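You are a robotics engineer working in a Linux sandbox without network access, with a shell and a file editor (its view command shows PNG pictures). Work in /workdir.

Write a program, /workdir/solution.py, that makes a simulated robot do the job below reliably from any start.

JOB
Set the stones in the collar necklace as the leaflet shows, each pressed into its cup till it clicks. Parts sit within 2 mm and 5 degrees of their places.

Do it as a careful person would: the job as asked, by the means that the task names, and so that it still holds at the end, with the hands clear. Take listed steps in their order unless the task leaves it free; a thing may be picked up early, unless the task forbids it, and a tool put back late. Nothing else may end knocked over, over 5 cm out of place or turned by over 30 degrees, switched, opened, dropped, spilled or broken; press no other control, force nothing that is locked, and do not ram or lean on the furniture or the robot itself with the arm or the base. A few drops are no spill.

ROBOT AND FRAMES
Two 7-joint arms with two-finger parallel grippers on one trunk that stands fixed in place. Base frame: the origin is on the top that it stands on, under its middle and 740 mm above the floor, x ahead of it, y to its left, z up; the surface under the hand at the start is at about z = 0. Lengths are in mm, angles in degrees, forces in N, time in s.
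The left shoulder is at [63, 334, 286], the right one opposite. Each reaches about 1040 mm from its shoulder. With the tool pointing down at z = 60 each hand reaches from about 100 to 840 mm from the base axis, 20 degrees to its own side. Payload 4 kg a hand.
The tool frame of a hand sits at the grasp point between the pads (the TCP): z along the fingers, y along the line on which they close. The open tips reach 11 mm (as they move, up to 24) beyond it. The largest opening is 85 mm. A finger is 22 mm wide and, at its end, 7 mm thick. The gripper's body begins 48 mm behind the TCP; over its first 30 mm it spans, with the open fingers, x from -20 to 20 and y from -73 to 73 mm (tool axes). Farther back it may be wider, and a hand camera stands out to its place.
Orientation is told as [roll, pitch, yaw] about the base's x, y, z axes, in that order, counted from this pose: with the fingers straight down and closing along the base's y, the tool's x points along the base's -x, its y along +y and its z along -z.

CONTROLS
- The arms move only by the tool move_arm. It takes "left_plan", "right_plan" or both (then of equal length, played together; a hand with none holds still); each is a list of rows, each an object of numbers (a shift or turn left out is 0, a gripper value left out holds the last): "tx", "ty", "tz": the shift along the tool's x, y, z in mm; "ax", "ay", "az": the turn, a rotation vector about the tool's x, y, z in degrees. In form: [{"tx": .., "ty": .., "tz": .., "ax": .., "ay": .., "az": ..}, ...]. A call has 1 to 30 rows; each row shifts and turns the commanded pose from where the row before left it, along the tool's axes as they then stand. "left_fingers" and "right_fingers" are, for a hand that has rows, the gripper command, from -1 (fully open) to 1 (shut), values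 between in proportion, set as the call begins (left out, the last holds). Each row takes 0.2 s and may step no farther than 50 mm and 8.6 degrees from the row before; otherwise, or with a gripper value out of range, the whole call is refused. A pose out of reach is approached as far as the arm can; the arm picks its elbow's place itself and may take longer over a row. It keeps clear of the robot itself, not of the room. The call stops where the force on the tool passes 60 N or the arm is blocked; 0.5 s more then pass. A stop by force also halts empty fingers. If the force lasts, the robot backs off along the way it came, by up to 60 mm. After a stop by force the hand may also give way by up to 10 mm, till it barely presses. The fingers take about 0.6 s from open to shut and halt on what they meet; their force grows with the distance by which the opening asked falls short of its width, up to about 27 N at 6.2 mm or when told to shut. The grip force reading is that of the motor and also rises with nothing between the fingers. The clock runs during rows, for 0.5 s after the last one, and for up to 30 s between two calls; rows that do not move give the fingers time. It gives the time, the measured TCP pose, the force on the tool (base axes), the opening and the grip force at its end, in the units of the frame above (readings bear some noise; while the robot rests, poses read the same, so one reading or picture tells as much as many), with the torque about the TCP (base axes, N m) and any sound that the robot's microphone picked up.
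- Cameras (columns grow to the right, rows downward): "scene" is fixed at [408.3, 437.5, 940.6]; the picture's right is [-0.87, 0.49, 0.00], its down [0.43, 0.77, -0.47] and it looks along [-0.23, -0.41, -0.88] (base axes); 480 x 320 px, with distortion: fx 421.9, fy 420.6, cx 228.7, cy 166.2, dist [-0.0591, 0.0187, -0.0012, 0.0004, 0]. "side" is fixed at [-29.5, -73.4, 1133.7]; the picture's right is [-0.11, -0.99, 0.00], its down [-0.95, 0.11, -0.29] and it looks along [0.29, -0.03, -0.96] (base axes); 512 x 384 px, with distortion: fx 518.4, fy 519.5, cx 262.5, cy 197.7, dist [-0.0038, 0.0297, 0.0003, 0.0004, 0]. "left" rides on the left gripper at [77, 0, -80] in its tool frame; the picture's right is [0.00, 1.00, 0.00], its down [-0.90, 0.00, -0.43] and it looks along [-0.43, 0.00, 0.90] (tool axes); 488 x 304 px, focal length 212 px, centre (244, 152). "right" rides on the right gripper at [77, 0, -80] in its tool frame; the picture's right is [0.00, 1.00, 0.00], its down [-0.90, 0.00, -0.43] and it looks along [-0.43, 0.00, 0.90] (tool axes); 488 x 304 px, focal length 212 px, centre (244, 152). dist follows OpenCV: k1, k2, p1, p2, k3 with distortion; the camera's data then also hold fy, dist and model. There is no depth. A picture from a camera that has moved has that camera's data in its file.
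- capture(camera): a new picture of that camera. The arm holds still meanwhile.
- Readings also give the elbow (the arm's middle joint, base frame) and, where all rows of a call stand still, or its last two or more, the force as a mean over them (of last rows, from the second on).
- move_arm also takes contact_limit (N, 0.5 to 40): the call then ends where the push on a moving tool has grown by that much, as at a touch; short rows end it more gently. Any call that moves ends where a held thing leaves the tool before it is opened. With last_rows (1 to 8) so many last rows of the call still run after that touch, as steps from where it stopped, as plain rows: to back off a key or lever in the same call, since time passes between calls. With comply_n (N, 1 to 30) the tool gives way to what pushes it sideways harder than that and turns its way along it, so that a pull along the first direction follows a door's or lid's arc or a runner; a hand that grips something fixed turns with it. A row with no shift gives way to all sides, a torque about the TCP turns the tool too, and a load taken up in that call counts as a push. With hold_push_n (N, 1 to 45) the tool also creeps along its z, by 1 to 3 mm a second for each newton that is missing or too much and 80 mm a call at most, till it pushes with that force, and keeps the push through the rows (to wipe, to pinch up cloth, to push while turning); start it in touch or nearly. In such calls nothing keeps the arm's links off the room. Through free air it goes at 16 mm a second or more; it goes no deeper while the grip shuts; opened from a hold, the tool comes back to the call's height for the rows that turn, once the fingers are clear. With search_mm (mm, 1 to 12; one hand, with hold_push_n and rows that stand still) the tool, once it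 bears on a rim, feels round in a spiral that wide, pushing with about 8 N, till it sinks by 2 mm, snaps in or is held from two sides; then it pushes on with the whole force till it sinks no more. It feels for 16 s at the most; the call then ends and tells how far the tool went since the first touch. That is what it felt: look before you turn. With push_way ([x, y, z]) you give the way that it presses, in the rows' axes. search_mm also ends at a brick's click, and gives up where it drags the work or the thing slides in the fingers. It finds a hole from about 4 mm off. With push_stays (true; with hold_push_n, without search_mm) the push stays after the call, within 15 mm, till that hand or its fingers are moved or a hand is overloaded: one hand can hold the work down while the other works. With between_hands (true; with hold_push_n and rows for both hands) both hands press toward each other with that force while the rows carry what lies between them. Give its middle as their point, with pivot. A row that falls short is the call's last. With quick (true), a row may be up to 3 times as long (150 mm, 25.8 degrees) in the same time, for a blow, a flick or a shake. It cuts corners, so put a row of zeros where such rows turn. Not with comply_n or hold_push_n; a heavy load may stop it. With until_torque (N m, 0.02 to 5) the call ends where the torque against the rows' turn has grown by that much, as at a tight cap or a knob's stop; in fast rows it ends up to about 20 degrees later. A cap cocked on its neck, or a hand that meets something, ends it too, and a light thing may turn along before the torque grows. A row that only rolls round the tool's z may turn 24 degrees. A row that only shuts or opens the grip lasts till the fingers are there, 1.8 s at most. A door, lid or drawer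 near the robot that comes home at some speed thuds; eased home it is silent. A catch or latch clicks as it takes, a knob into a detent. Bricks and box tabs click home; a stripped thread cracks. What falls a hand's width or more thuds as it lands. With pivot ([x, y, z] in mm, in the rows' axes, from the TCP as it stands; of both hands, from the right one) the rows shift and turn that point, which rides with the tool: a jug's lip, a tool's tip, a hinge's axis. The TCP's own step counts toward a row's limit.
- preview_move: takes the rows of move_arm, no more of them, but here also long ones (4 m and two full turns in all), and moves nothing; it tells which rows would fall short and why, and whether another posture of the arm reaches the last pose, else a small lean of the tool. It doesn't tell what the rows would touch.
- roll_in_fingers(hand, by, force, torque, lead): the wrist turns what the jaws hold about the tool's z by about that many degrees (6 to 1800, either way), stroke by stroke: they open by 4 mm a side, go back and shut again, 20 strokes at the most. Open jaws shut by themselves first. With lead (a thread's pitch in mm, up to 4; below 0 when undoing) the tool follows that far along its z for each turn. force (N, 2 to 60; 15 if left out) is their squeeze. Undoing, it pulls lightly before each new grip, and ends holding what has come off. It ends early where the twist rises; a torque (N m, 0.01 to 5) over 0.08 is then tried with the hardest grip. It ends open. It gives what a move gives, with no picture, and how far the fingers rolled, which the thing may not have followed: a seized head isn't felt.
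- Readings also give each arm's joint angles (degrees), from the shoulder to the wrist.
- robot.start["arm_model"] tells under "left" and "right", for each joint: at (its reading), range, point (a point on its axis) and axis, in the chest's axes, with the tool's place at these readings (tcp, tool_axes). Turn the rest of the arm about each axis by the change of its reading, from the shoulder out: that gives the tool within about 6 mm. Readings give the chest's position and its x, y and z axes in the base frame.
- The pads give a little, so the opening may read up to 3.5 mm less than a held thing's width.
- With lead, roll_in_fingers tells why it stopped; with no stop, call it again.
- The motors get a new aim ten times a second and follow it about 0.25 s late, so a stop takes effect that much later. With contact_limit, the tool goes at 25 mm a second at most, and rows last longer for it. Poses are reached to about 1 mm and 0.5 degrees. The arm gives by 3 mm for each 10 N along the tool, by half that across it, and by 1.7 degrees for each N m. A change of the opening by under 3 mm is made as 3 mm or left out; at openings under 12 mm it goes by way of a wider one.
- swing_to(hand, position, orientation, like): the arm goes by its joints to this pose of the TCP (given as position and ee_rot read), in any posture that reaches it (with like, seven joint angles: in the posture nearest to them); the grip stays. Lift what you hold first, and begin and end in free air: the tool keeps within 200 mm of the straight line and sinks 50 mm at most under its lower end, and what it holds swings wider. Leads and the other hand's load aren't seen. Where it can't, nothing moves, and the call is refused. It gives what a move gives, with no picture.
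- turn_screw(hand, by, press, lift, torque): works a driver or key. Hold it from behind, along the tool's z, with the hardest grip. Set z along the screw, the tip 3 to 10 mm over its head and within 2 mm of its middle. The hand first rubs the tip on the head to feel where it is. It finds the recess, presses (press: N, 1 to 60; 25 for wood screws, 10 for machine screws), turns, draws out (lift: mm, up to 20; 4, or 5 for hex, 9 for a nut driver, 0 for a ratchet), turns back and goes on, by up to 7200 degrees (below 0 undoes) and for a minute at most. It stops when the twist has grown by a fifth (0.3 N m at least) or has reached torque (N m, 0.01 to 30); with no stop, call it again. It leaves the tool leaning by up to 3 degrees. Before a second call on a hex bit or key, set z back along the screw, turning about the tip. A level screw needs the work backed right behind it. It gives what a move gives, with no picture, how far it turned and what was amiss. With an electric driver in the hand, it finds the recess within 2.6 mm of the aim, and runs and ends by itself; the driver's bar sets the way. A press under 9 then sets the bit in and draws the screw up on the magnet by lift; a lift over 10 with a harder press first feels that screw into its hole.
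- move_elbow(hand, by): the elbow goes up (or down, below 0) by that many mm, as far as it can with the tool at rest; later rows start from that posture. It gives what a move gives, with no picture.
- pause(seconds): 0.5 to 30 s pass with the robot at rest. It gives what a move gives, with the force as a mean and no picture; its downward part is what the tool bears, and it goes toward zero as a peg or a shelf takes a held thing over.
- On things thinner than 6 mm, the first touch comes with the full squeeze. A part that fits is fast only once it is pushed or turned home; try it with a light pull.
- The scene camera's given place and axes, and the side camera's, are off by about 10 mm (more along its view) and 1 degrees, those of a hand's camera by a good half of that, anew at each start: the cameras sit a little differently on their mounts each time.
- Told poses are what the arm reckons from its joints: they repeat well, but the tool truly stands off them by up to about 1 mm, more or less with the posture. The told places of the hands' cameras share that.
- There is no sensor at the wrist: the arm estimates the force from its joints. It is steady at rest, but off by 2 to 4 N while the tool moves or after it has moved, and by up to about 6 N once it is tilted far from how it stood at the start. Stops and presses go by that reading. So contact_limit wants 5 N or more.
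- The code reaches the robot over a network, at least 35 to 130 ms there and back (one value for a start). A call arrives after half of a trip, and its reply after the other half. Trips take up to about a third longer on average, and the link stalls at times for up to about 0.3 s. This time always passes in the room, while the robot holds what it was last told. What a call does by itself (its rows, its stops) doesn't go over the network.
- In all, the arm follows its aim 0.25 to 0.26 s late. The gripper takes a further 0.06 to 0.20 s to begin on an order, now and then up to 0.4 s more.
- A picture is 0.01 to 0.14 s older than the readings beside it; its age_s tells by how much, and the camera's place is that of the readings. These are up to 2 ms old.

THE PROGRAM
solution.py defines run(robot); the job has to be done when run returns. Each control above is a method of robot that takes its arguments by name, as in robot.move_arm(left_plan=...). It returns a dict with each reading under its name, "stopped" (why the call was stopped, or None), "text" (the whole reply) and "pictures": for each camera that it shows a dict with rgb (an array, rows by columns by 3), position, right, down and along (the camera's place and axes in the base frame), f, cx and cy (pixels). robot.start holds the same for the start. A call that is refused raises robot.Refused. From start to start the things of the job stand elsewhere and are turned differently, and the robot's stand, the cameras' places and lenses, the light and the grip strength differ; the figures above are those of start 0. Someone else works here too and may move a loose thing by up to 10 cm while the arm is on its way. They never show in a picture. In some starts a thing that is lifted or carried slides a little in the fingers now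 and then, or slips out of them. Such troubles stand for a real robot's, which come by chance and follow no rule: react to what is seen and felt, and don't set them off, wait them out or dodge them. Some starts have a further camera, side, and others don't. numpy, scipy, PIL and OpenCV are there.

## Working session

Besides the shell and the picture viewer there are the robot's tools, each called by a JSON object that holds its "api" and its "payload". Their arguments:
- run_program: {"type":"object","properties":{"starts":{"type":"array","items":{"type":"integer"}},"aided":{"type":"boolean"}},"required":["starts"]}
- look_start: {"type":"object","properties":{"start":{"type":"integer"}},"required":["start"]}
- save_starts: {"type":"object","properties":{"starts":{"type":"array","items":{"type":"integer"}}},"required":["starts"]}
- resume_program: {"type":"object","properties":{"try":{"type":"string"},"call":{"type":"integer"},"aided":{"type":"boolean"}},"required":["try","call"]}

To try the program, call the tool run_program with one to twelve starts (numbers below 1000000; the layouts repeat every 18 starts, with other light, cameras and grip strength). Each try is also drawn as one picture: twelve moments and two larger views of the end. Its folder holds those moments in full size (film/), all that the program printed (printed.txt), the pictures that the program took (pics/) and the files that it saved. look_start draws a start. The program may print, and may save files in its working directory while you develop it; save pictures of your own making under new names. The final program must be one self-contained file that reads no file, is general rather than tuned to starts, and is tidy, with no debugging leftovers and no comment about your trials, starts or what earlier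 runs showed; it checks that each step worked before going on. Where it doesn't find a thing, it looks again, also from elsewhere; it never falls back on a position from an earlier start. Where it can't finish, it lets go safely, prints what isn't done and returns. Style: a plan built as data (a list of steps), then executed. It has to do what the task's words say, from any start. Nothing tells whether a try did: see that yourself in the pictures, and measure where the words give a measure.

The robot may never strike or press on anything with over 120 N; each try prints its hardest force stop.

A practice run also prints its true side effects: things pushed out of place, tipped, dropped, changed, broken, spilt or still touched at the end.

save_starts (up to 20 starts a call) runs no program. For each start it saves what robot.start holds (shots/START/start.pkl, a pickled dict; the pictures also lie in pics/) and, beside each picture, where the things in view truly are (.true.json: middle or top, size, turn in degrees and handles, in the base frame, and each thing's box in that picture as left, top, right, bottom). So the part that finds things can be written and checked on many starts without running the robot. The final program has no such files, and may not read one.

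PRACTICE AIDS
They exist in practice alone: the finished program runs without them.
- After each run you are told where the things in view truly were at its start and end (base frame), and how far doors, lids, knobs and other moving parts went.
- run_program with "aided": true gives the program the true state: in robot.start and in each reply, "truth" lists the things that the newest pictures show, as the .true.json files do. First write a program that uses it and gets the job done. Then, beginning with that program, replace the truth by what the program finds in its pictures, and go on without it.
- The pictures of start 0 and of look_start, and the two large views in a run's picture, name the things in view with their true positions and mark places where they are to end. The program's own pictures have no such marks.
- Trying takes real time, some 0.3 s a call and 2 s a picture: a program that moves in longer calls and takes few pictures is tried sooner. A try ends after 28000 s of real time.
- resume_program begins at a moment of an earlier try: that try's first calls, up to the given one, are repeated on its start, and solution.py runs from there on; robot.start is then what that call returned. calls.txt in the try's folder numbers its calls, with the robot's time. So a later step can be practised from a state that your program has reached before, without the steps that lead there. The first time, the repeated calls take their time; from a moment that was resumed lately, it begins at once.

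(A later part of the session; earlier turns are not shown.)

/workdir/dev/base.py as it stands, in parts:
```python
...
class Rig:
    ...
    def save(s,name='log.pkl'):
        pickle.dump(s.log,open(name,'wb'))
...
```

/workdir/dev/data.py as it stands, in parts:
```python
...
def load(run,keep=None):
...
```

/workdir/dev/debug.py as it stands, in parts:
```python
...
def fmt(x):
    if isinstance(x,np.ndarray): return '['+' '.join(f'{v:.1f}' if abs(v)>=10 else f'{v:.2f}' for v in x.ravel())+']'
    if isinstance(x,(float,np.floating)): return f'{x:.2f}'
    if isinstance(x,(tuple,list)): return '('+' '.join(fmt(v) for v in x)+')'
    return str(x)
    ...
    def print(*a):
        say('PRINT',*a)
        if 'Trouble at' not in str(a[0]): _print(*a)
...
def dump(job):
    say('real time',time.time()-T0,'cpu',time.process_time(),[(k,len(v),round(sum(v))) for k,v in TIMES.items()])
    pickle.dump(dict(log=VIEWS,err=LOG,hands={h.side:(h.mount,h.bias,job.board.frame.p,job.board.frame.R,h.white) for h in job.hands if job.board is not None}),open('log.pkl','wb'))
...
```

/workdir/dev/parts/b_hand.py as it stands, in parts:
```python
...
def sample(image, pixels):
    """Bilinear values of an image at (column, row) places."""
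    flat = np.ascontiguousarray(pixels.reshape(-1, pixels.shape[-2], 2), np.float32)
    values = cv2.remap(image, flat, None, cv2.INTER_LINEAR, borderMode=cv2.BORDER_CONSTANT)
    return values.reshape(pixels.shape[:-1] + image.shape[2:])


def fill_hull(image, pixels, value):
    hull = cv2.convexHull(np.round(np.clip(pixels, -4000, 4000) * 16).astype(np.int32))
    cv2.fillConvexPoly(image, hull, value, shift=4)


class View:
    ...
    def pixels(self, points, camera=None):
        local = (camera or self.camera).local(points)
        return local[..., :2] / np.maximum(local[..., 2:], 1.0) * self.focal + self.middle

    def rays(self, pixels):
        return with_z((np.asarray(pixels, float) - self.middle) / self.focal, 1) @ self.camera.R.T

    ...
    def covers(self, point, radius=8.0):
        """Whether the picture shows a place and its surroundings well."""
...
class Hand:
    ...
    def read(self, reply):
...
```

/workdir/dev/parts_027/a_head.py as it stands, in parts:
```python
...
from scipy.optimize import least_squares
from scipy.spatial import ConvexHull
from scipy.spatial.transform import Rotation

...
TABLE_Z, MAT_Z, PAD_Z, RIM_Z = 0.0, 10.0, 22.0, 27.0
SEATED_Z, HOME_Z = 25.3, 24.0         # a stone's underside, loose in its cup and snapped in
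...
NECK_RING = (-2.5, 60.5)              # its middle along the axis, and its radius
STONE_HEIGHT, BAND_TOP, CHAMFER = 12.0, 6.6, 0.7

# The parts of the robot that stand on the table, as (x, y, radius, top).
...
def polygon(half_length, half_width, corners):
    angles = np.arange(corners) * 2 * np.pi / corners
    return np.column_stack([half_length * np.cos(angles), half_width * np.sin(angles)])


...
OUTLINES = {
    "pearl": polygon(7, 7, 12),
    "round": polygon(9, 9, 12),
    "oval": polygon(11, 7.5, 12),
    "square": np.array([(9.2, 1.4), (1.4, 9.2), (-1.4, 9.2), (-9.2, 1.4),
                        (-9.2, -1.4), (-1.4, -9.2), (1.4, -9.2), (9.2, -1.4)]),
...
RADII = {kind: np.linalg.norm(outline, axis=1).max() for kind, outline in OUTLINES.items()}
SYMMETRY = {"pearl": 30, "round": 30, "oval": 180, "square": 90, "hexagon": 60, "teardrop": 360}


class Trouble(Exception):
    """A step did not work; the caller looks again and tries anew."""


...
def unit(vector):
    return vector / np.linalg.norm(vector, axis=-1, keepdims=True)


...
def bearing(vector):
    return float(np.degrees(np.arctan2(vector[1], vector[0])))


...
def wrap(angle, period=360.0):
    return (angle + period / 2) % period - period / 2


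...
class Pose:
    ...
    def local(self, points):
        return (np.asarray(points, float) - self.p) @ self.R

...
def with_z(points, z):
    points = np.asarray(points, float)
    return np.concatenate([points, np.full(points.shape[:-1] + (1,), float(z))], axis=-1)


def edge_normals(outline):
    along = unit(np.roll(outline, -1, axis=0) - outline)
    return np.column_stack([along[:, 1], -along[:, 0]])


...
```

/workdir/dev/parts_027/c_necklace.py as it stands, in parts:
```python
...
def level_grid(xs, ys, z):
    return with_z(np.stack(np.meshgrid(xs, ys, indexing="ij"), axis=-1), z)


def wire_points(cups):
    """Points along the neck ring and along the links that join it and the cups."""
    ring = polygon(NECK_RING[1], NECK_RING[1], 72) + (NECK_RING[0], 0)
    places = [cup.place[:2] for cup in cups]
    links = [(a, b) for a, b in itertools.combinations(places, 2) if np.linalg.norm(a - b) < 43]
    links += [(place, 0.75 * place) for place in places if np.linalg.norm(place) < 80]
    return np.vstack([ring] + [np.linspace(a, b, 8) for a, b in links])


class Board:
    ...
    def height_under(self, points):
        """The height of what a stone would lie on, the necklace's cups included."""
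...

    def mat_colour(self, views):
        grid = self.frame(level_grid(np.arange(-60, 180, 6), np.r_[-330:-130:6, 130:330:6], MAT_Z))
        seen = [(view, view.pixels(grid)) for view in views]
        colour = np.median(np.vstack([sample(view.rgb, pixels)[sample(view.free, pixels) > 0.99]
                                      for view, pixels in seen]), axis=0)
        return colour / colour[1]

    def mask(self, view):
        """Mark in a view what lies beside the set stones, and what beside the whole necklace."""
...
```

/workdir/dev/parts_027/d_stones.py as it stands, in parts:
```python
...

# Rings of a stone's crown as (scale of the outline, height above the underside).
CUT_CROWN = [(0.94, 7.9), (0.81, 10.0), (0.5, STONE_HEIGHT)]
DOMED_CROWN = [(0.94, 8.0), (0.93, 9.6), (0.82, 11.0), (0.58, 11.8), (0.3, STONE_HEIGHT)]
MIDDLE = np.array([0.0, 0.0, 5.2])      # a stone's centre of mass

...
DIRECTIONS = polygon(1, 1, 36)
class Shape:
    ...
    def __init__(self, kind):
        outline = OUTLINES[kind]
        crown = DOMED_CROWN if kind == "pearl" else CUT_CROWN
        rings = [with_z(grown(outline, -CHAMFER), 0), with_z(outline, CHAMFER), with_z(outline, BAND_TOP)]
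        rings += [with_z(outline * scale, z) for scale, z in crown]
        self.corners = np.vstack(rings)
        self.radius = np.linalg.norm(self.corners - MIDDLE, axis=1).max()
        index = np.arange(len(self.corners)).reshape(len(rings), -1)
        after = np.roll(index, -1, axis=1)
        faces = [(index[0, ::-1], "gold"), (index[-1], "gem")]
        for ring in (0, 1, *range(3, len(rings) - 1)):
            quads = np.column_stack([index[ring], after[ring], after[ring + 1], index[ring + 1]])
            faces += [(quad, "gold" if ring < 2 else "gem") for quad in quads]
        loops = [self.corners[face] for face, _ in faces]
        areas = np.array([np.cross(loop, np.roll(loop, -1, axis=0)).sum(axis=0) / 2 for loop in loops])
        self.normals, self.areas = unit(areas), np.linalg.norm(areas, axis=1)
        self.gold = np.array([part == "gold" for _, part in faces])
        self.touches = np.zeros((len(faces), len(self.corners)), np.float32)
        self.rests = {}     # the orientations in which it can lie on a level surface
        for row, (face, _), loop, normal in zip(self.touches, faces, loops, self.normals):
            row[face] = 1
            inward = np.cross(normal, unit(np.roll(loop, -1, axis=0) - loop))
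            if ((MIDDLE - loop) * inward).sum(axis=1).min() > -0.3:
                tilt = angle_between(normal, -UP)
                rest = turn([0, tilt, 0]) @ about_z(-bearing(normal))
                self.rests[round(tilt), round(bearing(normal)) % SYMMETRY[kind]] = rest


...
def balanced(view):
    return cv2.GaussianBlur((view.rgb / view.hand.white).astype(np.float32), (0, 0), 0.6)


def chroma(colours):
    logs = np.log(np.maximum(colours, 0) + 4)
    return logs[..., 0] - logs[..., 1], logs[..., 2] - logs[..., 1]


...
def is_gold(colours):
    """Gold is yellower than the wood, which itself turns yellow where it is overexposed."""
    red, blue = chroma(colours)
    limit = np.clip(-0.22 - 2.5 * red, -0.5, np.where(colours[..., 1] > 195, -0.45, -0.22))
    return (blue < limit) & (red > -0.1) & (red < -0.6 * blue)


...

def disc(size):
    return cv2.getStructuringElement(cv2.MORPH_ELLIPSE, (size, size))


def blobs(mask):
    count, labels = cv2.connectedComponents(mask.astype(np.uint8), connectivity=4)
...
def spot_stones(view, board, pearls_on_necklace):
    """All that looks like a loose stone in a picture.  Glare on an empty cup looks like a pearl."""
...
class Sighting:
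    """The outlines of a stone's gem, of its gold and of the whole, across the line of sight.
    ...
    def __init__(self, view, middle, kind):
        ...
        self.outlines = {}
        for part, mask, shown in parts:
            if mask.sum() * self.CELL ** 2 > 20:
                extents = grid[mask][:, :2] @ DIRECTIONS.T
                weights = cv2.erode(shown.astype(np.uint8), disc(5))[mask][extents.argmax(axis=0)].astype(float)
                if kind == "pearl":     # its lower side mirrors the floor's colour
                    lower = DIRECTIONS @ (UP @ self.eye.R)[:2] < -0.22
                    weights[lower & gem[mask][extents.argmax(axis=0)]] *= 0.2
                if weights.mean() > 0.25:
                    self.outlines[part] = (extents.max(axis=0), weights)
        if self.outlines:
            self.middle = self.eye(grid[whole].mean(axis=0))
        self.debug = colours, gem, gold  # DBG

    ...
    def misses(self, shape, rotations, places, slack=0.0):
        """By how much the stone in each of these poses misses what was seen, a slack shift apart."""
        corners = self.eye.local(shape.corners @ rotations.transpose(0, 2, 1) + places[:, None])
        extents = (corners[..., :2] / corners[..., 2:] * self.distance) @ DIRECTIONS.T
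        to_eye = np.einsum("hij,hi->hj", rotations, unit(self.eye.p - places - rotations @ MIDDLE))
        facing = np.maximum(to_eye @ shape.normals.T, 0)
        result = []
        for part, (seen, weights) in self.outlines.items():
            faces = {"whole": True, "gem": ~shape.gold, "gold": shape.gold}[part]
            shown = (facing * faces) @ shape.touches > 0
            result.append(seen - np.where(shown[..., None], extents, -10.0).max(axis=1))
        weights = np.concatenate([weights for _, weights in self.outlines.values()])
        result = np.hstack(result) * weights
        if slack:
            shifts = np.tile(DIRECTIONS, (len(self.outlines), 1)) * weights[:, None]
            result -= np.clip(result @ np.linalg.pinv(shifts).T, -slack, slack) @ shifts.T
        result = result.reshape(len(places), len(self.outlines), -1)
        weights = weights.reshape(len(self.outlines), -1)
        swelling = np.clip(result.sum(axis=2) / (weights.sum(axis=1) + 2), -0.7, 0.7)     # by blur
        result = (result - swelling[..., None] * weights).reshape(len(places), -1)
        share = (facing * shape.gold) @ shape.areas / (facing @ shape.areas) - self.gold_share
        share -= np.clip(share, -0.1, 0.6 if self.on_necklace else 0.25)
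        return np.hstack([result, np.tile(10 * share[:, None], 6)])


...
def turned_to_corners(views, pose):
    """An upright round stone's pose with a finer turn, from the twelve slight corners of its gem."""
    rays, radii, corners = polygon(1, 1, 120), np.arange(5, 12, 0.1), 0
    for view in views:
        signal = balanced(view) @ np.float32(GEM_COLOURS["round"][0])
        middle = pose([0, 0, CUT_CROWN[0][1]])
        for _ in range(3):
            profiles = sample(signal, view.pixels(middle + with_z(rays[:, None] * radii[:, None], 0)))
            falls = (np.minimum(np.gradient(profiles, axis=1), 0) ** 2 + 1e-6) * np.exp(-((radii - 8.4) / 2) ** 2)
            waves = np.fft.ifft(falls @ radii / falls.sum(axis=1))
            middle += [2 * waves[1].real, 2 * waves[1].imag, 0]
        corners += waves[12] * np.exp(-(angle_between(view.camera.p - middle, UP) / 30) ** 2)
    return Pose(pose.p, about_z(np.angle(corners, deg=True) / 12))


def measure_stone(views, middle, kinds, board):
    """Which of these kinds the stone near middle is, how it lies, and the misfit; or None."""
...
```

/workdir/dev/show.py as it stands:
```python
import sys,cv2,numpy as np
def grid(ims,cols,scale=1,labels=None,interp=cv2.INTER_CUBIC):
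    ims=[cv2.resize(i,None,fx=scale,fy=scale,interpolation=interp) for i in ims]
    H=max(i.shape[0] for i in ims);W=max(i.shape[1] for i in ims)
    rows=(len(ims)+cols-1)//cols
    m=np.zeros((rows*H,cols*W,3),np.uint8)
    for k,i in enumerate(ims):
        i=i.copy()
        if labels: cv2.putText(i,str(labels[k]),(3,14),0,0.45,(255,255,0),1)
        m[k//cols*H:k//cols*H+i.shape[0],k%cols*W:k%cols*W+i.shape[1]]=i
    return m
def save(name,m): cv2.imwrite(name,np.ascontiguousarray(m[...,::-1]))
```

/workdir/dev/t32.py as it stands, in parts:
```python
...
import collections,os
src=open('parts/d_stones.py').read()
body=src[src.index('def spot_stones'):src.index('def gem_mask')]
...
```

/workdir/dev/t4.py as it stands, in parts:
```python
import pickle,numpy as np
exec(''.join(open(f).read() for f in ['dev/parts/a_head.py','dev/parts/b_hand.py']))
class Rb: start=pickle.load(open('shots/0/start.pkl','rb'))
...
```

```bash
cd /workdir/runs; for f in 029*/dbg.txt; do echo "== $f"; grep -E "stray|plan (rescue|shift)" $f | awk '{print $2,$3,$4,$5,$6,$7,$8,$9,$10,$11,$12}' | grep stray | sed 's/.*T:/T:/' | sort | uniq -c | sort -rn | head -8; done
```

```text
== 029_start110/dbg.txt
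      2 T:pear [265.0, -65.0, 28.0] y-1.0 t0
      1 T:roun [317.0, -79.0, 30.0] y136.0 t21
      1 T:roun [294.0, -74.0, 28.0] y175.0 t0
      1 T:roun [292.0, -192.0, 28.0] y175.0 t0
      1 T:roun [251.0, -175.0, 28.0] y-32.0 t180
      1 T:pear [246.0, -46.0, 28.0] y23.0 t0
      1 T:oval [308.0, -28.0, 28.0] y-104.0 t0
      1 T:oval [280.0, -95.0, 31.0] y-90.0 t18
== 029_start111/dbg.txt
     14 T:oval [326.0, -137.0, 31.0] y73.0 t126
      5 T:pear [336.0, -133.0, 30.0] y86.0 t79
      1 T:pear [358.0, -130.0, 29.0] y102.0 t90
      1 T:pear [354.0, -190.0, 29.0] y65.0 t7
      1 T:oval [326.0, -137.0, 31.0] y72.0 t126
== 029_start112/dbg.txt
      4 T:pear [302.0, -101.0, 32.0] y-146.0 t21
      1 T:pear [279.0, -53.0, 28.0] y62.0 t0
      1 T:pear [269.0, -42.0, 28.0] y80.0 t0
      1 T:hexa [278.0, -83.0, 28.0] y-23.0 t0
      1 T:hexa [275.0, -89.0, 28.0] y-25.0 t0
== 029_start113/dbg.txt
      2 T:pear [270.0, -134.0, 28.0] y118.0 t0
      2 T:pear [269.0, -135.0, 28.0] y123.0 t0
      1 T:squa [247.0, -64.0, 30.0] y3.0 t18
      1 T:roun [255.0, -120.0, 28.0] y145.0 t0
      1 T:roun [248.0, -138.0, 32.0] y171.0 t20
      1 T:roun [214.0, -178.0, 28.0] y160.0 t0
      1 T:oval [286.0, -163.0, 31.0] y-116.0 t73
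      1 T:oval [282.0, -165.0, 30.0] y-41.0 t84
== 029_start114/dbg.txt
      1 T:roun [343.0, -132.0, 31.0] y157.0 t22
      1 T:roun [318.0, -63.0, 33.0] y-101.0 t21
      1 T:pear [389.0, -203.0, 28.0] y151.0 t0
      1 T:pear [303.0, -47.0, 28.0] y-86.0 t0
      1 T:pear [293.0, -14.0, 28.0] y-66.0 t0
== 029_start115/dbg.txt
      3 T:pear [333.0, -89.0, 30.0] y-16.0 t0
      1 T:pear [373.0, -189.0, 30.0] y122.0 t0
== 029_start116/dbg.txt
      2 T:oval [308.0, -156.0, 28.0] y131.0 t180
      1 T:roun [356.0, -192.0, 31.0] y17.0 t22
      1 T:roun [340.0, -213.0, 33.0] y-3.0 t0
      1 T:roun [328.0, -185.0, 31.0] y21.0 t105
      1 T:oval [280.0, -93.0, 31.0] y90.0 t18
== 029_start117/dbg.txt
      1 T:roun [308.0, -46.0, 31.0] y-57.0 t27
      1 T:roun [306.0, -38.0, 28.0] y-60.0 t0
      1 T:roun [266.0, -134.0, 31.0] y-34.0 t24
      1 T:pear [312.0, -25.0, 28.0] y175.0 t0
      1 T:oval [314.0, -76.0, 29.0] y-16.0 t90
      1 T:oval [308.0, -75.0, 28.0] y-87.0 t0
      1 T:oval [300.0, -180.0, 31.0] y-98.0 t25
      1 T:oval [280.0, -79.0, 28.0] y-89.0 t0
== 029_start118/dbg.txt
      1 T:roun [345.0, -220.0, 31.0] y-62.0 t27
      1 T:roun [320.0, -218.0, 28.0] y76.0 t0
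      1 T:pear [406.0, -155.0, 29.0] y132.0 t119
      1 T:pear [392.0, -155.0, 28.0] y119.0 t0
      1 T:pear [391.0, -91.0, 28.0] y119.0 t0
      1 T:oval [325.0, -209.0, 31.0] y91.0 t18
      1 T:oval [289.0, -152.0, 30.0] y-98.0 t26
== 029_start119/dbg.txt
      1 T:roun [364.0, -14.0, 28.0] y-63.0 t0
      1 T:roun [357.0, -47.0, 30.0] y-59.0 t16
      1 T:roun [341.0, -16.0, 31.0] y-47.0 t23
      1 T:pear [373.0, -23.0, 28.0] y-121.0 t0
      1 T:pear [290.0, -76.0, 29.0] y147.0 t90
      1 T:oval [327.0, -73.0, 31.0] y104.0 t18
      1 T:oval [310.0, -190.0, 31.0] y132.0 t22
== 029_start120/dbg.txt
      8 T:pear [283.0, -69.0, 29.0] y-159.0 t90
      7 T:pear [283.0, -69.0, 29.0] y-158.0 t90
      1 T:roun [307.0, -189.0, 31.0] y-31.0 t90
      1 T:pear [283.0, -69.0, 29.0] y-157.0 t90
      1 T:oval [272.0, -135.0, 32.0] y85.0 t14
      1 T:oval [231.0, -95.0, 31.0] y77.0 t19
== 029_start121/dbg.txt
     19 T:roun [339.0, -51.0, 30.0] y-11.0 t147
      5 T:pear [348.0, -87.0, 30.0] y39.0 t34
      2 T:pear [361.0, 64.0, 17.0] y-103.0 t90
      1 T:roun [331.0, -165.0, 30.0] y27.0 t17
      1 T:pear [333.0, -89.0, 30.0] y93.0 t0
      1 T:pear [333.0, -147.0, 30.0] y154.0 t0
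```

```bash
cd /workdir/dev; cat > t36.py <<'E'
# collect views of loose stones on the pad
from data import *
import os
KIND={'pear':'pearl','roun':'round','oval':'oval','squa':'square','hexa':'hexagon','tear':'teardrop'}
cases=[]
for d in sorted(glob.glob('/workdir/runs/02[0-9]_start*')):
    if not os.path.exists(d+'/log.pkl'): continue
    run=d.split('/')[-1]; L=open(d+'/dbg.txt').read().split('\n'); by={}
    for l in L:
        m=re.match(r'#(\d+)   fit .* T:(\w+) \[(.*)\] y(\S+) t(\S+)',l)
        if m:
            p=np.array(eval('['+m[3]+']'))
            if p[2]>24: by.setdefault((m[2],tuple(np.round(p/4))),dict(p=p,kind=KIND[m[2]],tilt=float(m[5]),tags=set()))['tags'].add(int(m[1]))
    if not by: continue
    tags={t for c in by.values() for t in sorted(c['tags'])[:4]}
    vs={v.tag:v for v in load(run,lambda e:e['tag'] in tags)}
    for c in by.values():
        views=[vs[t] for t in sorted(c['tags'])[:4] if t in vs]
        if len(views)<2: continue
        b=views[0].board; loc=b.necklace.local(c['p'])
        if any(cp.filled and np.linalg.norm(loc[:2]-cp.place[:2])<4 for cp in b.cups): continue
        cases.append(dict(run=run,p=c['p'],kind=c['kind'],tilt=c['tilt'],tags=[v.tag for v in views]))
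print(len(cases)); pickle.dump(cases,open('strays.pkl','wb'))
E
time python t36.py
cat > t37.py <<'E'
from data import *
from multiprocessing import Pool
cases=pickle.load(open('strays.pkl','rb'))
def one(run):
    cs=[c for c in cases if c['run']==run]; tags={t for c in cs for t in c['tags']}
    vs={v.tag:v for v in load(run,lambda e:e['tag'] in tags)}; out=[]
    for c in cs:
        views=[vs[t] for t in c['tags']]; spots=[]
        for v in views:
            v.board.mask(v); s=spot_stones(v,v.board,True); s=[x for x in s if np.linalg.norm((x.middle-c['p'])[:2])<14]
            spots.append(s[0] if s else None)
        res=[]
        for i in range(1,len(views)):
            m=next((s.middle for s in spots[i::-1] if s),c['p'])
            r=measure_stone(views[i-1:i+1],m,{c['kind']},views[i].board)
            res.append(r and (np.linalg.norm((r[1]([0,0,6])-c['p'])[:2]),r[1]([0,0,6])[2]-c['p'][2],r[1].tilt,r[2]))
        out.append((c,[s and (str(s.kind)[:2],round(np.linalg.norm((s.middle-c['p'])[:2]))) for s in spots],res,views[0].board.necklace.local(c['p'])))
    return out
if __name__=='__main__':
    R=sum(Pool(2).map(one,sorted({c['run'] for c in cases}),1),[])
    errs=[]
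    for c,s,res,loc in R:
        errs+=[r[0] if r else 99 for r in res]
        if any(r is None or r[0]>2.5 for r in res) or None in s: print(c['run'][2:],c['tags'][0],c['kind'],fmt(loc),int(c['tilt']),fmt(s),fmt(res))
    errs=np.array(errs); print(len(R),len(errs),'none',(errs==99).sum(),'>2.5',((errs>2.5)&(errs<99)).sum(),'>4',((errs>4)&(errs<99)).sum(),'median',np.median(errs))
E
time python t37.py
```

```text
69
1_start35 94 pearl [48.2 -60.3 33.0] 0 ((pe 1) (pe 3) (pe 4) (pe 4)) ((1.18 0.00 0.00 0.14) (0.92 0.00 0.00 0.13) (2.72 -5.00 0.00 0.12))
9_start111 493 oval [76.7 16.8 31.0] 126 ((No 4) (No 2) (No 6) (No 3)) (None None None)
9_start112 97 pearl [99.8 -17.2 32.0] 21 ((pe 1) (pe 3) (pe 4)) ((2.19 -4.00 0.00 0.07) (3.48 -4.00 0.00 0.14))
9_start113 566 oval [69.3 43.7 31.0] 73 ((No 6) (ov 0) (ov 1)) ((2.26 -1.62 90.00 0.19) (3.54 -1.62 90.00 0.24))
9_start113 656 oval [73.0 44.7 30.0] 84 ((No 5) (ov 2) (No 5) (ov 2)) ((1.87 -0.62 90.00 0.14) None (0.90 -0.62 90.00 0.12))
9_start114 381 round [85.1 -54.9 33.0] 21 ((ro 1) (ro 3) (ro 4)) ((1.01 0.00 0.00 0.26) (3.79 -5.00 0.00 0.26))
9_start116 527 oval [93.6 37.6 28.0] 180 ((No 7) (No 7) (pe 1) (No 4)) (None (0.59 1.10 114.55 0.62) (2.04 0.00 0.00 0.64))
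9_start117 541 oval [102.3 63.1 31.0] 25 ((ov 3) (ov 3) (ov 3) (ov 4)) ((2.88 -3.00 0.00 0.13) (2.22 -3.00 0.00 0.15) (3.27 -3.00 0.00 0.09))
9_start117 808 oval [87.8 -40.8 29.0] 90 ((ov 3) (No 7) (No 6) (ov 3)) ((1.44 0.38 90.00 0.46) (3.68 3.24 90.00 0.68) (1.76 0.38 90.00 0.23))
9_start118 240 pearl [-2.92 37.8 29.0] 119 ((No 2) (No 3) (No 3)) ((0.90 -0.24 90.00 0.30) (3.31 -1.00 180.00 0.29))
9_start118 571 round [58.1 102.6 31.0] 27 ((ro 1) (ro 1) (ro 2) (ro 1)) ((0.70 2.00 0.00 0.27) (2.87 4.71 22.69 0.12) (0.73 -0.36 22.91 0.11))
9_start119 494 round [62.4 -102.0 31.0] 23 ((ro 2) (ro 1) (ro 3)) ((0.88 -0.58 20.32 0.12) (2.58 -3.00 0.00 0.18))
9_start120 670 round [44.6 70.7 31.0] 90 ((ro 4) (ro 3) (ro 3) (ro 2)) ((6.16 -0.31 90.00 0.16) (1.48 -0.31 90.00 0.30) (1.94 -0.31 90.00 0.27))
9_start120 788 oval [79.7 16.6 32.0] 14 ((ov 0) (ov 2) (ov 5) (ov 1)) ((0.82 1.00 0.00 0.19) (3.20 -1.64 19.19 0.31) (0.93 1.00 0.00 0.38))
9_start121 620 round [63.2 -67.2 30.0] 147 ((No 2) (No 3) (No 2) (No 3)) (None None None)
69 158 none 8 >2.5 12 >4 1 median 1.2201608244594166
real	0m2.493s
user	0m2.045s
sys	0m0.348s

real	0m19.214s
user	0m36.270s
sys	0m0.455s
```

```bash
cd /workdir/dev; cp -r parts parts_029; cat > t38.py <<'E'
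from data import *
ims=[]
for run,tags,p,kind in [('029_start111',(493,496,499,502),(326,-137,31),'oval'),('029_start121',(620,623,626,629),(339,-51,30),'round'),('029_start116',(527,530,533,536),None,'oval')]:
    for v in load(run,lambda e:tags[0]<=e['tag']<=tags[0]+12)[:4]:
        if p is None: p=v.board.necklace([93.6,37.6,28])
        v.board.mask(v); s=Sighting(v,np.array(p,float),kind); c,gem,gold=s.debug
        im=np.clip(c,0,255).astype(np.uint8).copy()
        for m,col in ((gem,(255,0,0)),(gold,(0,255,0))):
            cv2.drawContours(im,cv2.findContours(m.astype(np.uint8),cv2.RETR_LIST,cv2.CHAIN_APPROX_NONE)[0],-1,col,1)
        ims.append(cv2.resize(im,(280,280))); print(run,v.tag,{k:w.mean().round(2) for k,(e,w) in s.outlines.items()},gold.sum()/16,gem.sum()/16)
save('a.png',grid(ims,4))
E
python t38.py
```

```text
029_start111 493 {} 123.3125 0.0
029_start111 496 {} 77.9375 0.0
029_start111 499 {} 124.8125 0.0
029_start111 502 {} 103.1875 0.0
029_start121 620 {} 187.1875 0.0
029_start121 623 {} 125.125 0.0
029_start121 626 {} 190.1875 0.0
029_start121 629 {} 123.5 0.0
029_start116 527 {'whole': np.float64(0.33)} 125.875 0.0
029_start116 530 {'gold': np.float64(0.44), 'whole': np.float64(0.44)} 115.5 0.0
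029_start116 533 {'gem': np.float64(1.0)} 73.0 240.8125
029_start116 536 {'gold': np.float64(0.33), 'whole': np.float64(0.33)} 70.3125 0.0
```

View /workdir/dev/a.png

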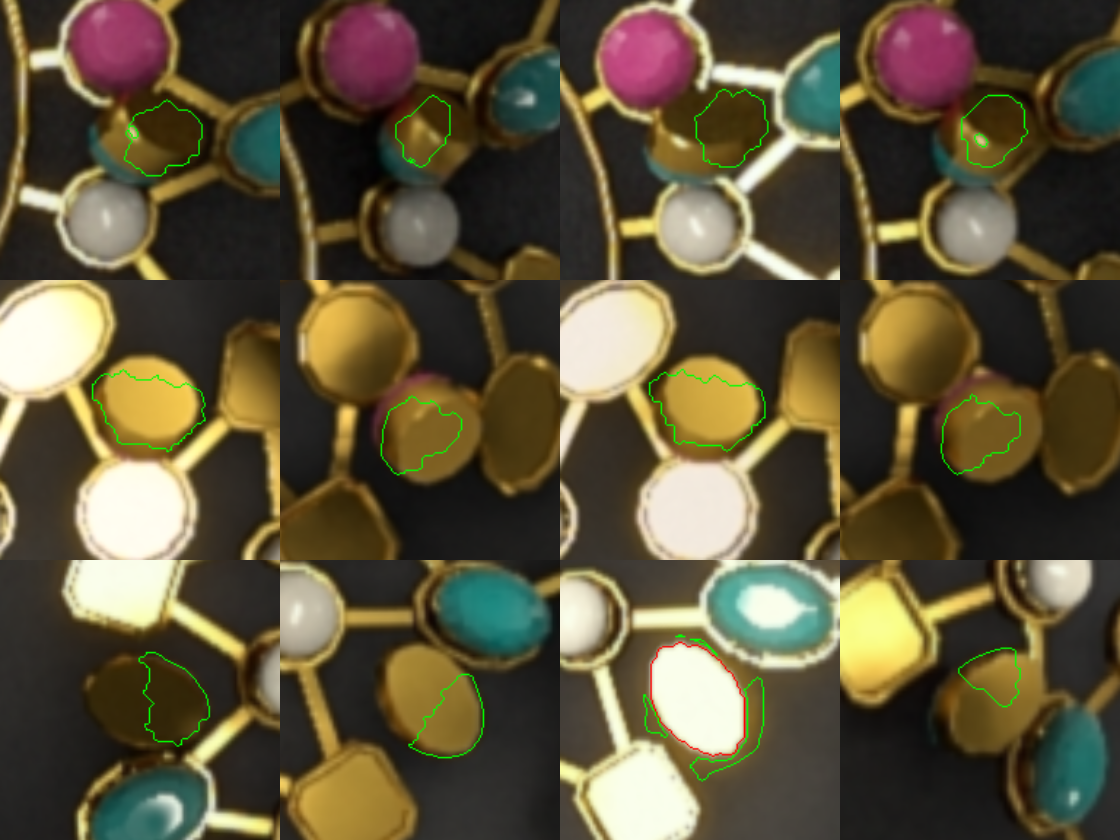

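```bash
cd /workdir/dev; cat > t39.py <<'E'
from data import *
ims=[]
for run in ('029_start111','029_start121'):
    vs=load(run,lambda e:e['tag']<60)
    acc=[]
    for v in vs[1:9]:
        g=v.board.frame(level_grid(np.arange(-70,190,0.4),np.arange(-110,110,0.4),25)); px=v.pixels(g)
        im=sample(v.rgb.astype(np.float32),px); im[sample(v.free,px)<0.99]=np.nan; acc.append(im)
    im=np.nan_to_num(np.nanmedian(acc,axis=0)); im=np.clip(im*1.3,0,255).astype(np.uint8).copy()
    if run.endswith('121'):
        for p in v.board.wires: cv2.circle(im,(int((p[1]+110)/0.4),int((p[0]+70)/0.4)),1,(255,0,0),-1)
    ims.append(im)
save('a.png',grid(ims,2))
E
python t39.py 2>/dev/null
```

```text
(no output)
```

View /workdir/dev/a.png

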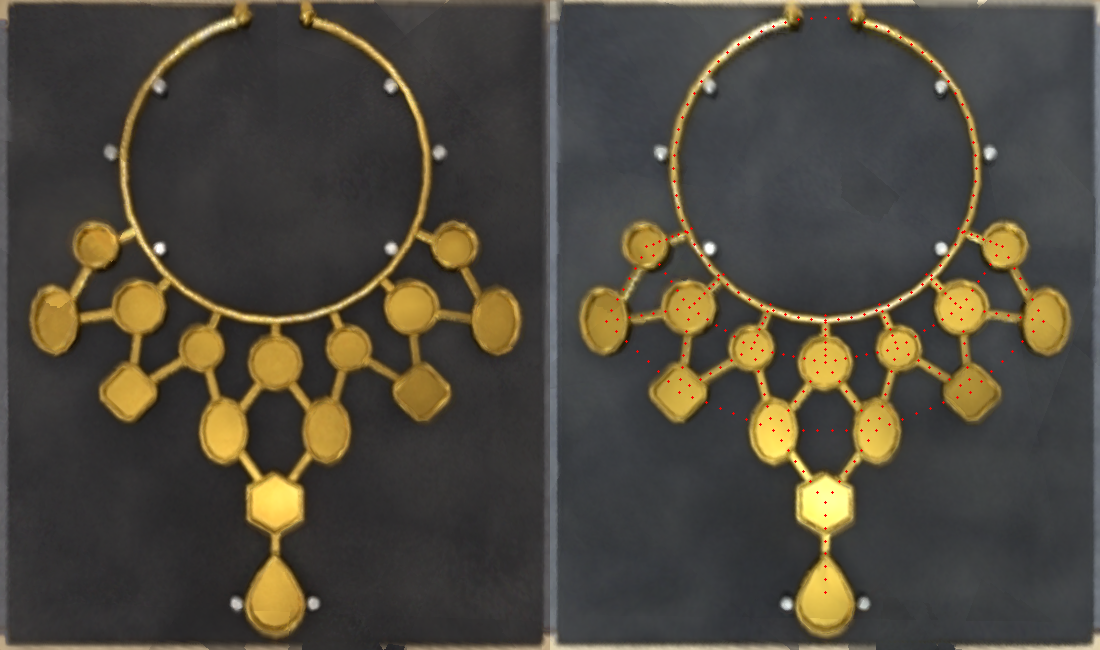

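```bash
cd /workdir/dev; cat > t40.py <<'E'
from data import *
for run in ('029_start111','029_start121','029_start115'):
    vs=load(run,lambda e:e['tag']<60)[1:9]
    for u,w in ((-35.6,46),(-8.8,66),(29.2,46),(171.6,15.6)):
      for s in (1,-1):
        A=np.zeros((3,3)); b=np.zeros(3); n=0
        for v in vs:
            g=v.board.frame(level_grid(u+np.arange(-5,5.1,0.25),s*w+np.arange(-5,5.1,0.25),25)); px=v.pixels(g)
            if sample(v.free,px).min()<0.99: continue
            im=sample(balanced(v),px); sig=im[...,2]*(chroma(im)[1]>-0.15); sig=np.maximum(sig-np.median(sig)-0.3*(sig.max()-np.median(sig)),0)>0
            if sig.sum()<20: continue
            r=unit(v.rays(px[sig].mean(axis=0))); M=np.eye(3)-np.outer(r,r); A+=M; b+=M@v.camera.p; n+=1; area=sig.sum()/16
        if n>3: print(run[-3:],n,fmt(vs[0].board.frame.local(np.linalg.solve(A,b))),round(2*(area/np.pi)**.5,1),end=' | ')
    print()
E
python t40.py 2>/dev/null
```

```text
111 4 [-34.7 45.6 26.1] 5.0 | 111 4 [-35.8 -46.3 24.4] 5.1 | 111 5 [-8.42 65.4 26.3] 5.5 | 111 7 [29.3 45.8 26.3] 5.3 | 111 5 [29.2 -45.9 26.2] 4.9 | 111 5 [171.1 15.3 25.7] 5.0 | 111 6 [171.0 -15.6 26.1] 5.2 | 
121 4 [-35.2 45.9 25.3] 5.0 | 121 4 [-35.8 -45.6 24.4] 4.7 | 121 5 [-8.66 65.6 25.8] 5.6 | 121 7 [29.3 46.0 26.0] 5.0 | 121 6 [29.2 -46.0 25.9] 4.9 | 121 7 [171.0 15.5 25.9] 4.8 | 121 7 [171.0 -15.5 26.1] 5.2 | 
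115 4 [-34.9 45.8 25.6] 4.8 | 115 4 [-35.8 -45.6 24.4] 4.3 | 115 5 [-8.65 65.6 26.0] 5.1 | 115 7 [29.2 45.9 26.1] 4.8 | 115 6 [29.2 -45.9 26.2] 4.7 | 115 6 [171.1 15.6 25.9] 4.5 | 115 7 [170.9 -15.5 26.3] 5.0 | 
```

```bash
cd /workdir/runs; for f in 02[45]*/dbg.txt; do awk '/CUP teardrop/{p=1} /CUP hexagon/{p=0} p&&/ seat /{printf "%s ", $8}' $f; echo -n "| "; done; echo; for f in 02[45]*/dbg.txt; do awk '/CUP hexagon/{p=1} p&&/ seat /{printf "%s ", $8}' $f; echo -n "| "; done
```

```text
-0.50] | -0.30] | 1.07] -0.73] | -0.20] | -0.40] | 0.01] | -0.30] | -0.10] | -0.20] | -0.10] | -0.50] | -0.40] | -0.50] | -0.40] | -0.10] | -0.60] | -0.10] | -0.00] | -0.30] | -0.30] | 0.30] | -0.50] | 0.40] | -0.30] | 
1.20] -0.20] | 0.00] | -0.10] | -0.10] | -0.30] | -0.10] | -0.21] | -0.20] | -0.30] | -0.30] | -0.41] | 1.10] -0.70] | -0.50] | 0.00] | -0.20] | -0.20] | -0.20] | -0.20] | 0.30] | -0.50] | -0.40] | -0.40] | -0.10] | -0.40] | 
```

```bash
cd /workdir/dev; cat > t41.py <<'E'
from data import *
from multiprocessing import Pool
def one(run):
    out=[]
    for v in load(run,lambda e:e.get('filled') and e['opening']>80):
        if not v.truth: continue
        T=[t for t in v.truth if 'stone' in t['name']]; col=balanced(v)
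        for c in v.board.cups:
            p=v.board.necklace(c.place)
            if not v.covers(p) or np.linalg.norm(v.camera.p-p)<170: continue
            d=min([np.linalg.norm((np.array(t['centre'])-p)[:2]) for t in T],default=99)
            if 3<d<22: continue
            middle=np.vstack([polygon(2,2,6),polygon(4,4,12)])+c.place[:2]
            px=v.pixels(v.board.necklace(with_z(middle,RIM_Z+2)))
            raw=sample(v.rgb,px)
            out.append((run,v.tag,c.kind,d<=3,is_gold(sample(col,px)).mean(),(raw[:,:2].min(axis=1)>225).mean(),np.median(raw,axis=0)))
    return out
if __name__=='__main__':
    runs=[d.split('/')[-1] for d in sorted(glob.glob('/workdir/runs/02[459]_start*'))]
    R=sum(Pool(2).map(one,runs,1),[]); pickle.dump(R,open('bare.pkl','wb'))
    for pearl in (0,1):
      for filled in (0,1):
        S=[r for r in R if r[3]==filled and (r[2]=='pearl')==pearl]
        g=np.array([r[4] for r in S]); w=np.array([r[5] for r in S])
        print('pearl',pearl,'filled',filled,len(S),'gold>.75',(g>.75).sum(),'else glare>.3',((g<=.75)&(w>.3)).sum(),'rest',((g<=.75)&(w<=.3)).sum())
        if not filled:
            for r in [r for r in S if r[4]<=.75 and r[5]<=.3][:8]: print('   ',fmt(r))
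E
time python t41.py
```

```text
pearl 0 filled 0 5250 gold>.75 4854 else glare>.3 374 rest 22
    (024_start59 254 oval False 0.17 0.00 [221.0 219.0 175.5])
    (024_start59 254 square False 0.00 0.00 [222.0 220.0 216.0])
    (024_start68 205 round False 0.56 0.00 [221.0 212.0 129.5])
    (025_start61 27 square False 0.06 0.00 [210.0 217.5 174.5])
    (025_start65 36 hexagon False 0.00 0.11 [224.0 229.0 219.0])
    (025_start70 41 round False 0.22 0.22 [224.5 223.5 152.0])
    (025_start73 256 oval False 0.39 0.00 [216.0 214.5 139.0])
    (025_start73 256 square False 0.00 0.00 [217.0 218.0 203.5])
pearl 0 filled 1 1225 gold>.75 0 else glare>.3 80 rest 1145
pearl 1 filled 0 966 gold>.75 873 else glare>.3 86 rest 7
    (024_start68 30 pearl False 0.00 0.28 [229.0 225.0 179.0])
    (025_start78 47 pearl False 0.72 0.00 [150.5 113.0 47.5])
    (029_start112 91 pearl False 0.00 0.00 [221.0 224.0 210.5])
    (029_start112 91 pearl False 0.00 0.00 [220.0 223.0 224.5])
    (029_start112 175 pearl False 0.61 0.00 [222.0 221.0 150.0])
    (029_start121 141 pearl False 0.00 0.06 [223.0 226.5 230.0])
    (029_start121 257 pearl False 0.00 0.00 [220.0 224.0 228.0])
pearl 1 filled 1 1195 gold>.75 0 else glare>.3 141 rest 1054
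real	0m8.686s
user	0m13.310s
sys	0m1.279s
```

```bash
cd /workdir/dev; cat > ed1.py <<'E'
import re
def sub(f,a,b):
    p='/workdir/dev/parts/'+f; s=open(p).read(); assert s.count(a)==1,(f,a,s.count(a)); open(p,'w').write(s.replace(a,b))
E
cat > ed2.py <<'E'
from ed1 import sub
sub('a_head.py','''STONE_HEIGHT, BAND_TOP, CHAMFER = 12.0, 6.6, 0.7
''','''PINS = [(u, side * v) for u, v in ((-35.4, 45.8), (-8.6, 65.6), (29.2, 45.9), (171.0, 15.5)) for side in (1, -1)]
PIN_Z = 28.3
STONE_HEIGHT, BAND_TOP, CHAMFER = 12.0, 6.6, 0.7
''')
sub('a_head.py','''SYMMETRY = {"pearl": 30, "round": 30, "oval": 180, "square": 90, "hexagon": 60, "teardrop": 360}
''','''SYMMETRY = {"pearl": 30, "round": 30, "oval": 180, "square": 90, "hexagon": 60, "teardrop": 360}

# Rings of a stone's crown as (scale of the outline, height above the underside).
CROWNS = {kind: [(0.94, 7.9), (0.81, 10.0), (0.5, STONE_HEIGHT)] for kind in OUTLINES}
CROWNS["pearl"] = [(0.94, 8.0), (0.93, 9.6), (0.82, 11.0), (0.58, 11.8), (0.3, STONE_HEIGHT)]
''')
sub('d_stones.py','''# Rings of a stone's crown as (scale of the outline, height above the underside).
CUT_CROWN = [(0.94, 7.9), (0.81, 10.0), (0.5, STONE_HEIGHT)]
DOMED_CROWN = [(0.94, 8.0), (0.93, 9.6), (0.82, 11.0), (0.58, 11.8), (0.3, STONE_HEIGHT)]
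''','')
sub('d_stones.py','''        crown = DOMED_CROWN if kind == "pearl" else CUT_CROWN
''','')
sub('d_stones.py','for scale, z in crown]','for scale, z in CROWNS[kind]]')
sub('d_stones.py','CUT_CROWN[0][1]','CROWNS["round"][0][1]')
sub('d_stones.py','''        self.corners = np.vstack(rings)
''','''        self.corners = np.vstack(rings)
        self.surface = np.linspace(rings[:-1], rings[1:], 4).reshape(-1, 3)
''')
sub('c_necklace.py','''    links = [(a, b) for a, b in itertools.combinations(places, 2) if np.linalg.norm(a - b) < 43]
''','''    links = [(a, b) for a, b in itertools.permutations(places, 2)
             if np.linalg.norm(a - b) < 43 and np.linalg.norm(b) > np.linalg.norm(a) + 20]
''')
sub('c_necklace.py','"""Points along the neck ring and along the links that join it and the cups."""','"""Points along the neck ring and along the links from each row of cups to the next."""')
sub('c_necklace.py','''    return np.vstack([ring] + [np.linspace(a, b, 8) for a, b in links])
''','''    return np.vstack([ring] + [np.linspace(a, b, 12) for a, b in links])
''')
sub('c_necklace.py','polygon(NECK_RING[1], NECK_RING[1], 72)','polygon(NECK_RING[1], NECK_RING[1], 120)')
sub('c_necklace.py','''    def mat_colour(self, views):
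''','''    def relief(self, around):
        """A function that tells the height of all that is fixed, set stones included, near a place."""
        steps = np.arange(-50, 50, 0.5)
        points = around + level_grid(steps, steps, 0)
        heights, local = self.height_under(points), self.necklace.local(points)[..., :2]
        for places, top in ((self.wires, RIM_Z), (PINS, PIN_Z)):
            heights[KDTree(places).query(local)[0] < 2.5] = top
        for cup in self.cups:
            if cup.filled:
                outline, normals = OUTLINES[cup.kind], edge_normals(OUTLINES[cup.kind])
                scale = ((local - cup.place[:2]) @ normals.T / (outline * normals).sum(axis=1)).max(axis=-1)
                crown = np.interp(scale, *zip(*CROWNS[cup.kind][::-1], (1.0, BAND_TOP)), right=-HOME_Z)
                heights = np.maximum(heights, HOME_Z + crown)
        heights = cv2.dilate(heights.T.astype(np.float32), disc(5))
        return lambda places: sample(heights, ((places - around)[..., :2] - steps[0]) / 0.5)

    def mat_colour(self, views):
''')
sub('a_head.py','from scipy.spatial import ConvexHull\n','from scipy.spatial import KDTree\n')
sub('d_stones.py','''def disc(size):
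    return cv2.getStructuringElement(cv2.MORPH_ELLIPSE, (size, size))


''','')
sub('b_hand.py','''def fill_hull(''','''def disc(size):
    return cv2.getStructuringElement(cv2.MORPH_ELLIPSE, (size, size))


def fill_hull(''')
E
python ed2.py; grep -n ConvexHull parts/*; python t37.py
```

```text
1_start35 94 pearl [48.2 -60.3 33.0] 0 ((pe 1) (pe 3) (pe 4) (pe 4)) ((1.18 0.00 0.00 0.14) (0.92 0.00 0.00 0.13) (2.72 -5.00 0.00 0.12))
9_start111 493 oval [76.7 16.8 31.0] 126 ((No 2) (No 2) (No 2) (No 2)) (None None (3.80 -3.00 180.00 0.07))
9_start112 97 pearl [99.8 -17.2 32.0] 21 ((pe 1) (pe 3) (pe 4)) ((2.19 -4.00 0.00 0.07) (3.48 -4.00 0.00 0.14))
9_start113 656 oval [73.0 44.7 30.0] 84 ((No 5) (ov 2) (No 5) (ov 2)) ((1.88 -0.62 90.00 0.14) (3.95 -0.62 90.00 0.38) (0.92 -0.62 90.00 0.15))
9_start114 381 round [85.1 -54.9 33.0] 21 ((ro 1) (ro 3) (ro 4)) ((1.01 0.00 0.00 0.26) (3.79 -5.00 0.00 0.26))
9_start117 541 oval [102.3 63.1 31.0] 25 ((ov 3) (ov 3) (ov 3) (ov 4)) ((2.88 -3.00 0.00 0.13) (2.22 -3.00 0.00 0.15) (3.27 -3.00 0.00 0.09))
9_start117 808 oval [87.8 -40.8 29.0] 90 ((ov 3) (No 5) (No 5) (ov 3)) ((1.62 0.38 90.00 0.36) (5.46 0.10 114.55 0.51) (1.82 0.38 90.00 0.19))
9_start118 240 pearl [-2.92 37.8 29.0] 119 ((No 2) (No 3) (No 3)) ((0.90 -0.24 90.00 0.30) (3.31 -1.00 180.00 0.29))
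9_start118 571 round [58.1 102.6 31.0] 27 ((ro 1) (ro 1) (ro 2) (ro 1)) ((0.70 2.00 0.00 0.27) (2.87 4.71 22.69 0.12) (0.73 -0.36 22.91 0.11))
9_start119 494 round [62.4 -102.0 31.0] 23 ((ro 2) (ro 1) (ro 3)) ((0.88 -0.58 20.32 0.12) (2.58 -3.00 0.00 0.18))
9_start120 670 round [44.6 70.7 31.0] 90 ((ro 4) (ro 3) (ro 3) (ro 2)) ((6.17 -0.31 90.00 0.16) (2.15 -0.31 90.00 0.22) (2.20 -0.31 90.00 0.14))
9_start120 788 oval [79.7 16.6 32.0] 14 ((ov 0) (ov 2) (ov 5) (ov 1)) ((0.82 1.00 0.00 0.19) (3.20 -1.63 19.21 0.31) (0.93 1.00 0.00 0.38))
9_start121 620 round [63.2 -67.2 30.0] 147 ((No 3) (No 5) (No 3) (No 5)) ((3.07 -2.00 180.00 0.06) None (3.18 -2.00 180.00 0.07))
69 158 none 3 >2.5 15 >4 2 median 1.2125460696112489
```

```bash
cd /workdir/dev; cat > t42.py <<'E'
# general fit benchmark: all logged fits off the pad
from data import *
from multiprocessing import Pool
KIND={'pear':'pearl','roun':'round','oval':'oval','squa':'square','hexa':'hexagon','tear':'teardrop'}
def one(run):
    fits=[]
    for l in open(f'/workdir/runs/{run}/dbg.txt'):
        m=re.match(r'#(\d+)   fit (\w+) (\d) \((\w+) \[(.*?)\].* T:(\w+) \[(.*)\] y(\S+) t(\S+)',l)
        if m and m[3]=='2':
            p=np.array(eval('['+m[7]+']')); q=np.array([float(x) for x in m[5].split()])
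            if p[2]<24 and np.linalg.norm(p-q)<10: fits.append((int(m[1]),KIND[m[6]],p,q,float(m[8]),float(m[9])))
    vs=load(run); idx={v.tag:i for i,v in enumerate(vs)}; out=[]
    for tag,kind,p,q,yaw,tilt in fits:
        views=vs[idx[tag]-1:idx[tag]+1]
        for v in views: v.board.mask(v)
        r=measure_stone(views,q,{kind},views[-1].board)
        out.append((run,tag,kind,tilt,r and (np.linalg.norm((r[1]([0,0,6])-p)[:2]),r[1].tilt-tilt,wrap(bearing(r[1].R[:,0])-yaw-90,SYMMETRY[kind]) if tilt==0 and kind!='pearl' else 0,r[2])))
    return out
if __name__=='__main__':
    runs=[d.split('/')[-1] for d in sorted(glob.glob('/workdir/runs/025_start*')+glob.glob('/workdir/runs/029_start*'))]
    R=sum(Pool(2).map(one,runs,1),[]); pickle.dump(R,open(sys.argv[1],'wb'))
    A=np.array([r[4] or (99,99,99,99) for r in R]); print(len(A),'none',(A[:,0]==99).sum(),'pos>2.5',(A[:,0]>2.5).sum(),'med',np.median(A[:,0]),'tilt wrong',(abs(A[:,1])>10).sum(),'yaw>4',(abs(A[:,2])>4).sum(),'misfit>.3',(A[:,3]>.3).sum(),'>.6',(A[:,3]>.6).sum())
E
time python t42.py g0.pkl
cat > ed2.py <<'E'
from ed1 import sub
sub('d_stones.py','''        result = np.hstack(result) * weights
        if slack:
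            shifts = np.tile(DIRECTIONS, (len(self.outlines), 1)) * weights[:, None]
            result -= np.clip(result @ np.linalg.pinv(shifts).T, -slack, slack) @ shifts.T
''','''        result = np.hstack(result)
        if slack:
            shifts = np.tile(DIRECTIONS, (len(self.outlines), 1))
            result -= np.clip((result * weights) @ np.linalg.pinv(shifts.T * weights), -slack, slack) @ shifts.T
        result = np.where(weights > 0, result * weights, np.maximum(result, 0))     # where hidden, it may go on
''')
sub('d_stones.py','''                if weights.mean() > 0.25:
''','''                if weights.mean() > 0.25 or self.on_necklace:
''')
E
python ed2.py; python t37.py; time python t42.py g1.pkl
```

```text
491 none 0 pos>2.5 3 med 0.8625867955776318 tilt wrong 7 yaw>4 20 misfit>.3 22 >.6 1
1_start35 94 pearl [48.2 -60.3 33.0] 0 ((pe 1) (pe 3) (pe 4) (pe 4)) ((1.18 0.00 0.00 0.14) (0.92 0.00 0.00 0.13) (2.72 -5.00 0.00 0.12))
9_start111 493 oval [76.7 16.8 31.0] 126 ((No 2) (No 2) (No 2) (No 2)) ((5.68 -3.00 180.00 0.08) (3.43 2.95 138.83 0.12) (3.76 -3.00 180.00 0.07))
9_start112 97 pearl [99.8 -17.2 32.0] 21 ((pe 1) (pe 3) (pe 4)) ((2.19 -4.00 0.00 0.07) (3.48 -4.00 0.00 0.14))
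9_start113 656 oval [73.0 44.7 30.0] 84 ((No 5) (ov 2) (No 5) (ov 2)) ((1.90 -0.62 90.00 0.31) (3.87 -0.62 90.00 0.32) (1.02 -0.62 90.00 0.26))
9_start114 381 round [85.1 -54.9 33.0] 21 ((ro 1) (ro 3) (ro 4)) ((1.01 0.00 0.00 0.26) (3.79 -5.00 0.00 0.26))
9_start117 541 oval [102.3 63.1 31.0] 25 ((ov 3) (ov 3) (ov 3) (ov 4)) ((2.88 -3.00 0.00 0.13) (2.22 -3.00 0.00 0.15) (3.27 -3.00 0.00 0.09))
9_start117 808 oval [87.8 -40.8 29.0] 90 ((ov 3) (No 5) (No 5) (ov 3)) ((1.57 0.10 114.55 0.69) (5.46 0.10 114.55 0.52) (1.73 0.38 90.00 0.38))
9_start118 240 pearl [-2.92 37.8 29.0] 119 ((No 2) (No 3) (No 3)) ((0.90 -0.24 90.00 0.30) (3.31 -1.00 180.00 0.29))
9_start118 571 round [58.1 102.6 31.0] 27 ((ro 1) (ro 1) (ro 2) (ro 1)) ((0.70 2.00 0.00 0.27) (2.87 4.71 22.69 0.12) (0.73 -0.36 22.91 0.11))
9_start119 494 round [62.4 -102.0 31.0] 23 ((ro 2) (ro 1) (ro 3)) ((0.88 -0.58 20.32 0.12) (2.58 -3.00 0.00 0.18))
9_start120 670 round [44.6 70.7 31.0] 90 ((ro 4) (ro 3) (ro 3) (ro 2)) ((6.15 -0.31 90.00 0.16) (1.76 -0.31 90.00 0.23) (2.18 -0.31 90.00 0.14))
9_start120 788 oval [79.7 16.6 32.0] 14 ((ov 0) (ov 2) (ov 5) (ov 1)) ((0.82 1.00 0.00 0.19) (3.20 -1.64 19.21 0.31) (0.93 1.00 0.00 0.38))
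9_start121 620 round [63.2 -67.2 30.0] 147 ((No 3) (No 5) (No 3) (No 5)) ((1.33 4.41 143.42 0.11) None (1.30 4.41 143.42 0.16))
69 158 none 1 >2.5 15 >4 3 median 1.201595998069991
491 none 0 pos>2.5 3 med 0.8625867955776318 tilt wrong 7 yaw>4 20 misfit>.3 22 >.6 1
real	0m32.828s
user	0m59.047s
sys	0m2.130s

real	0m31.340s
user	0m58.977s
sys	0m1.775s
```

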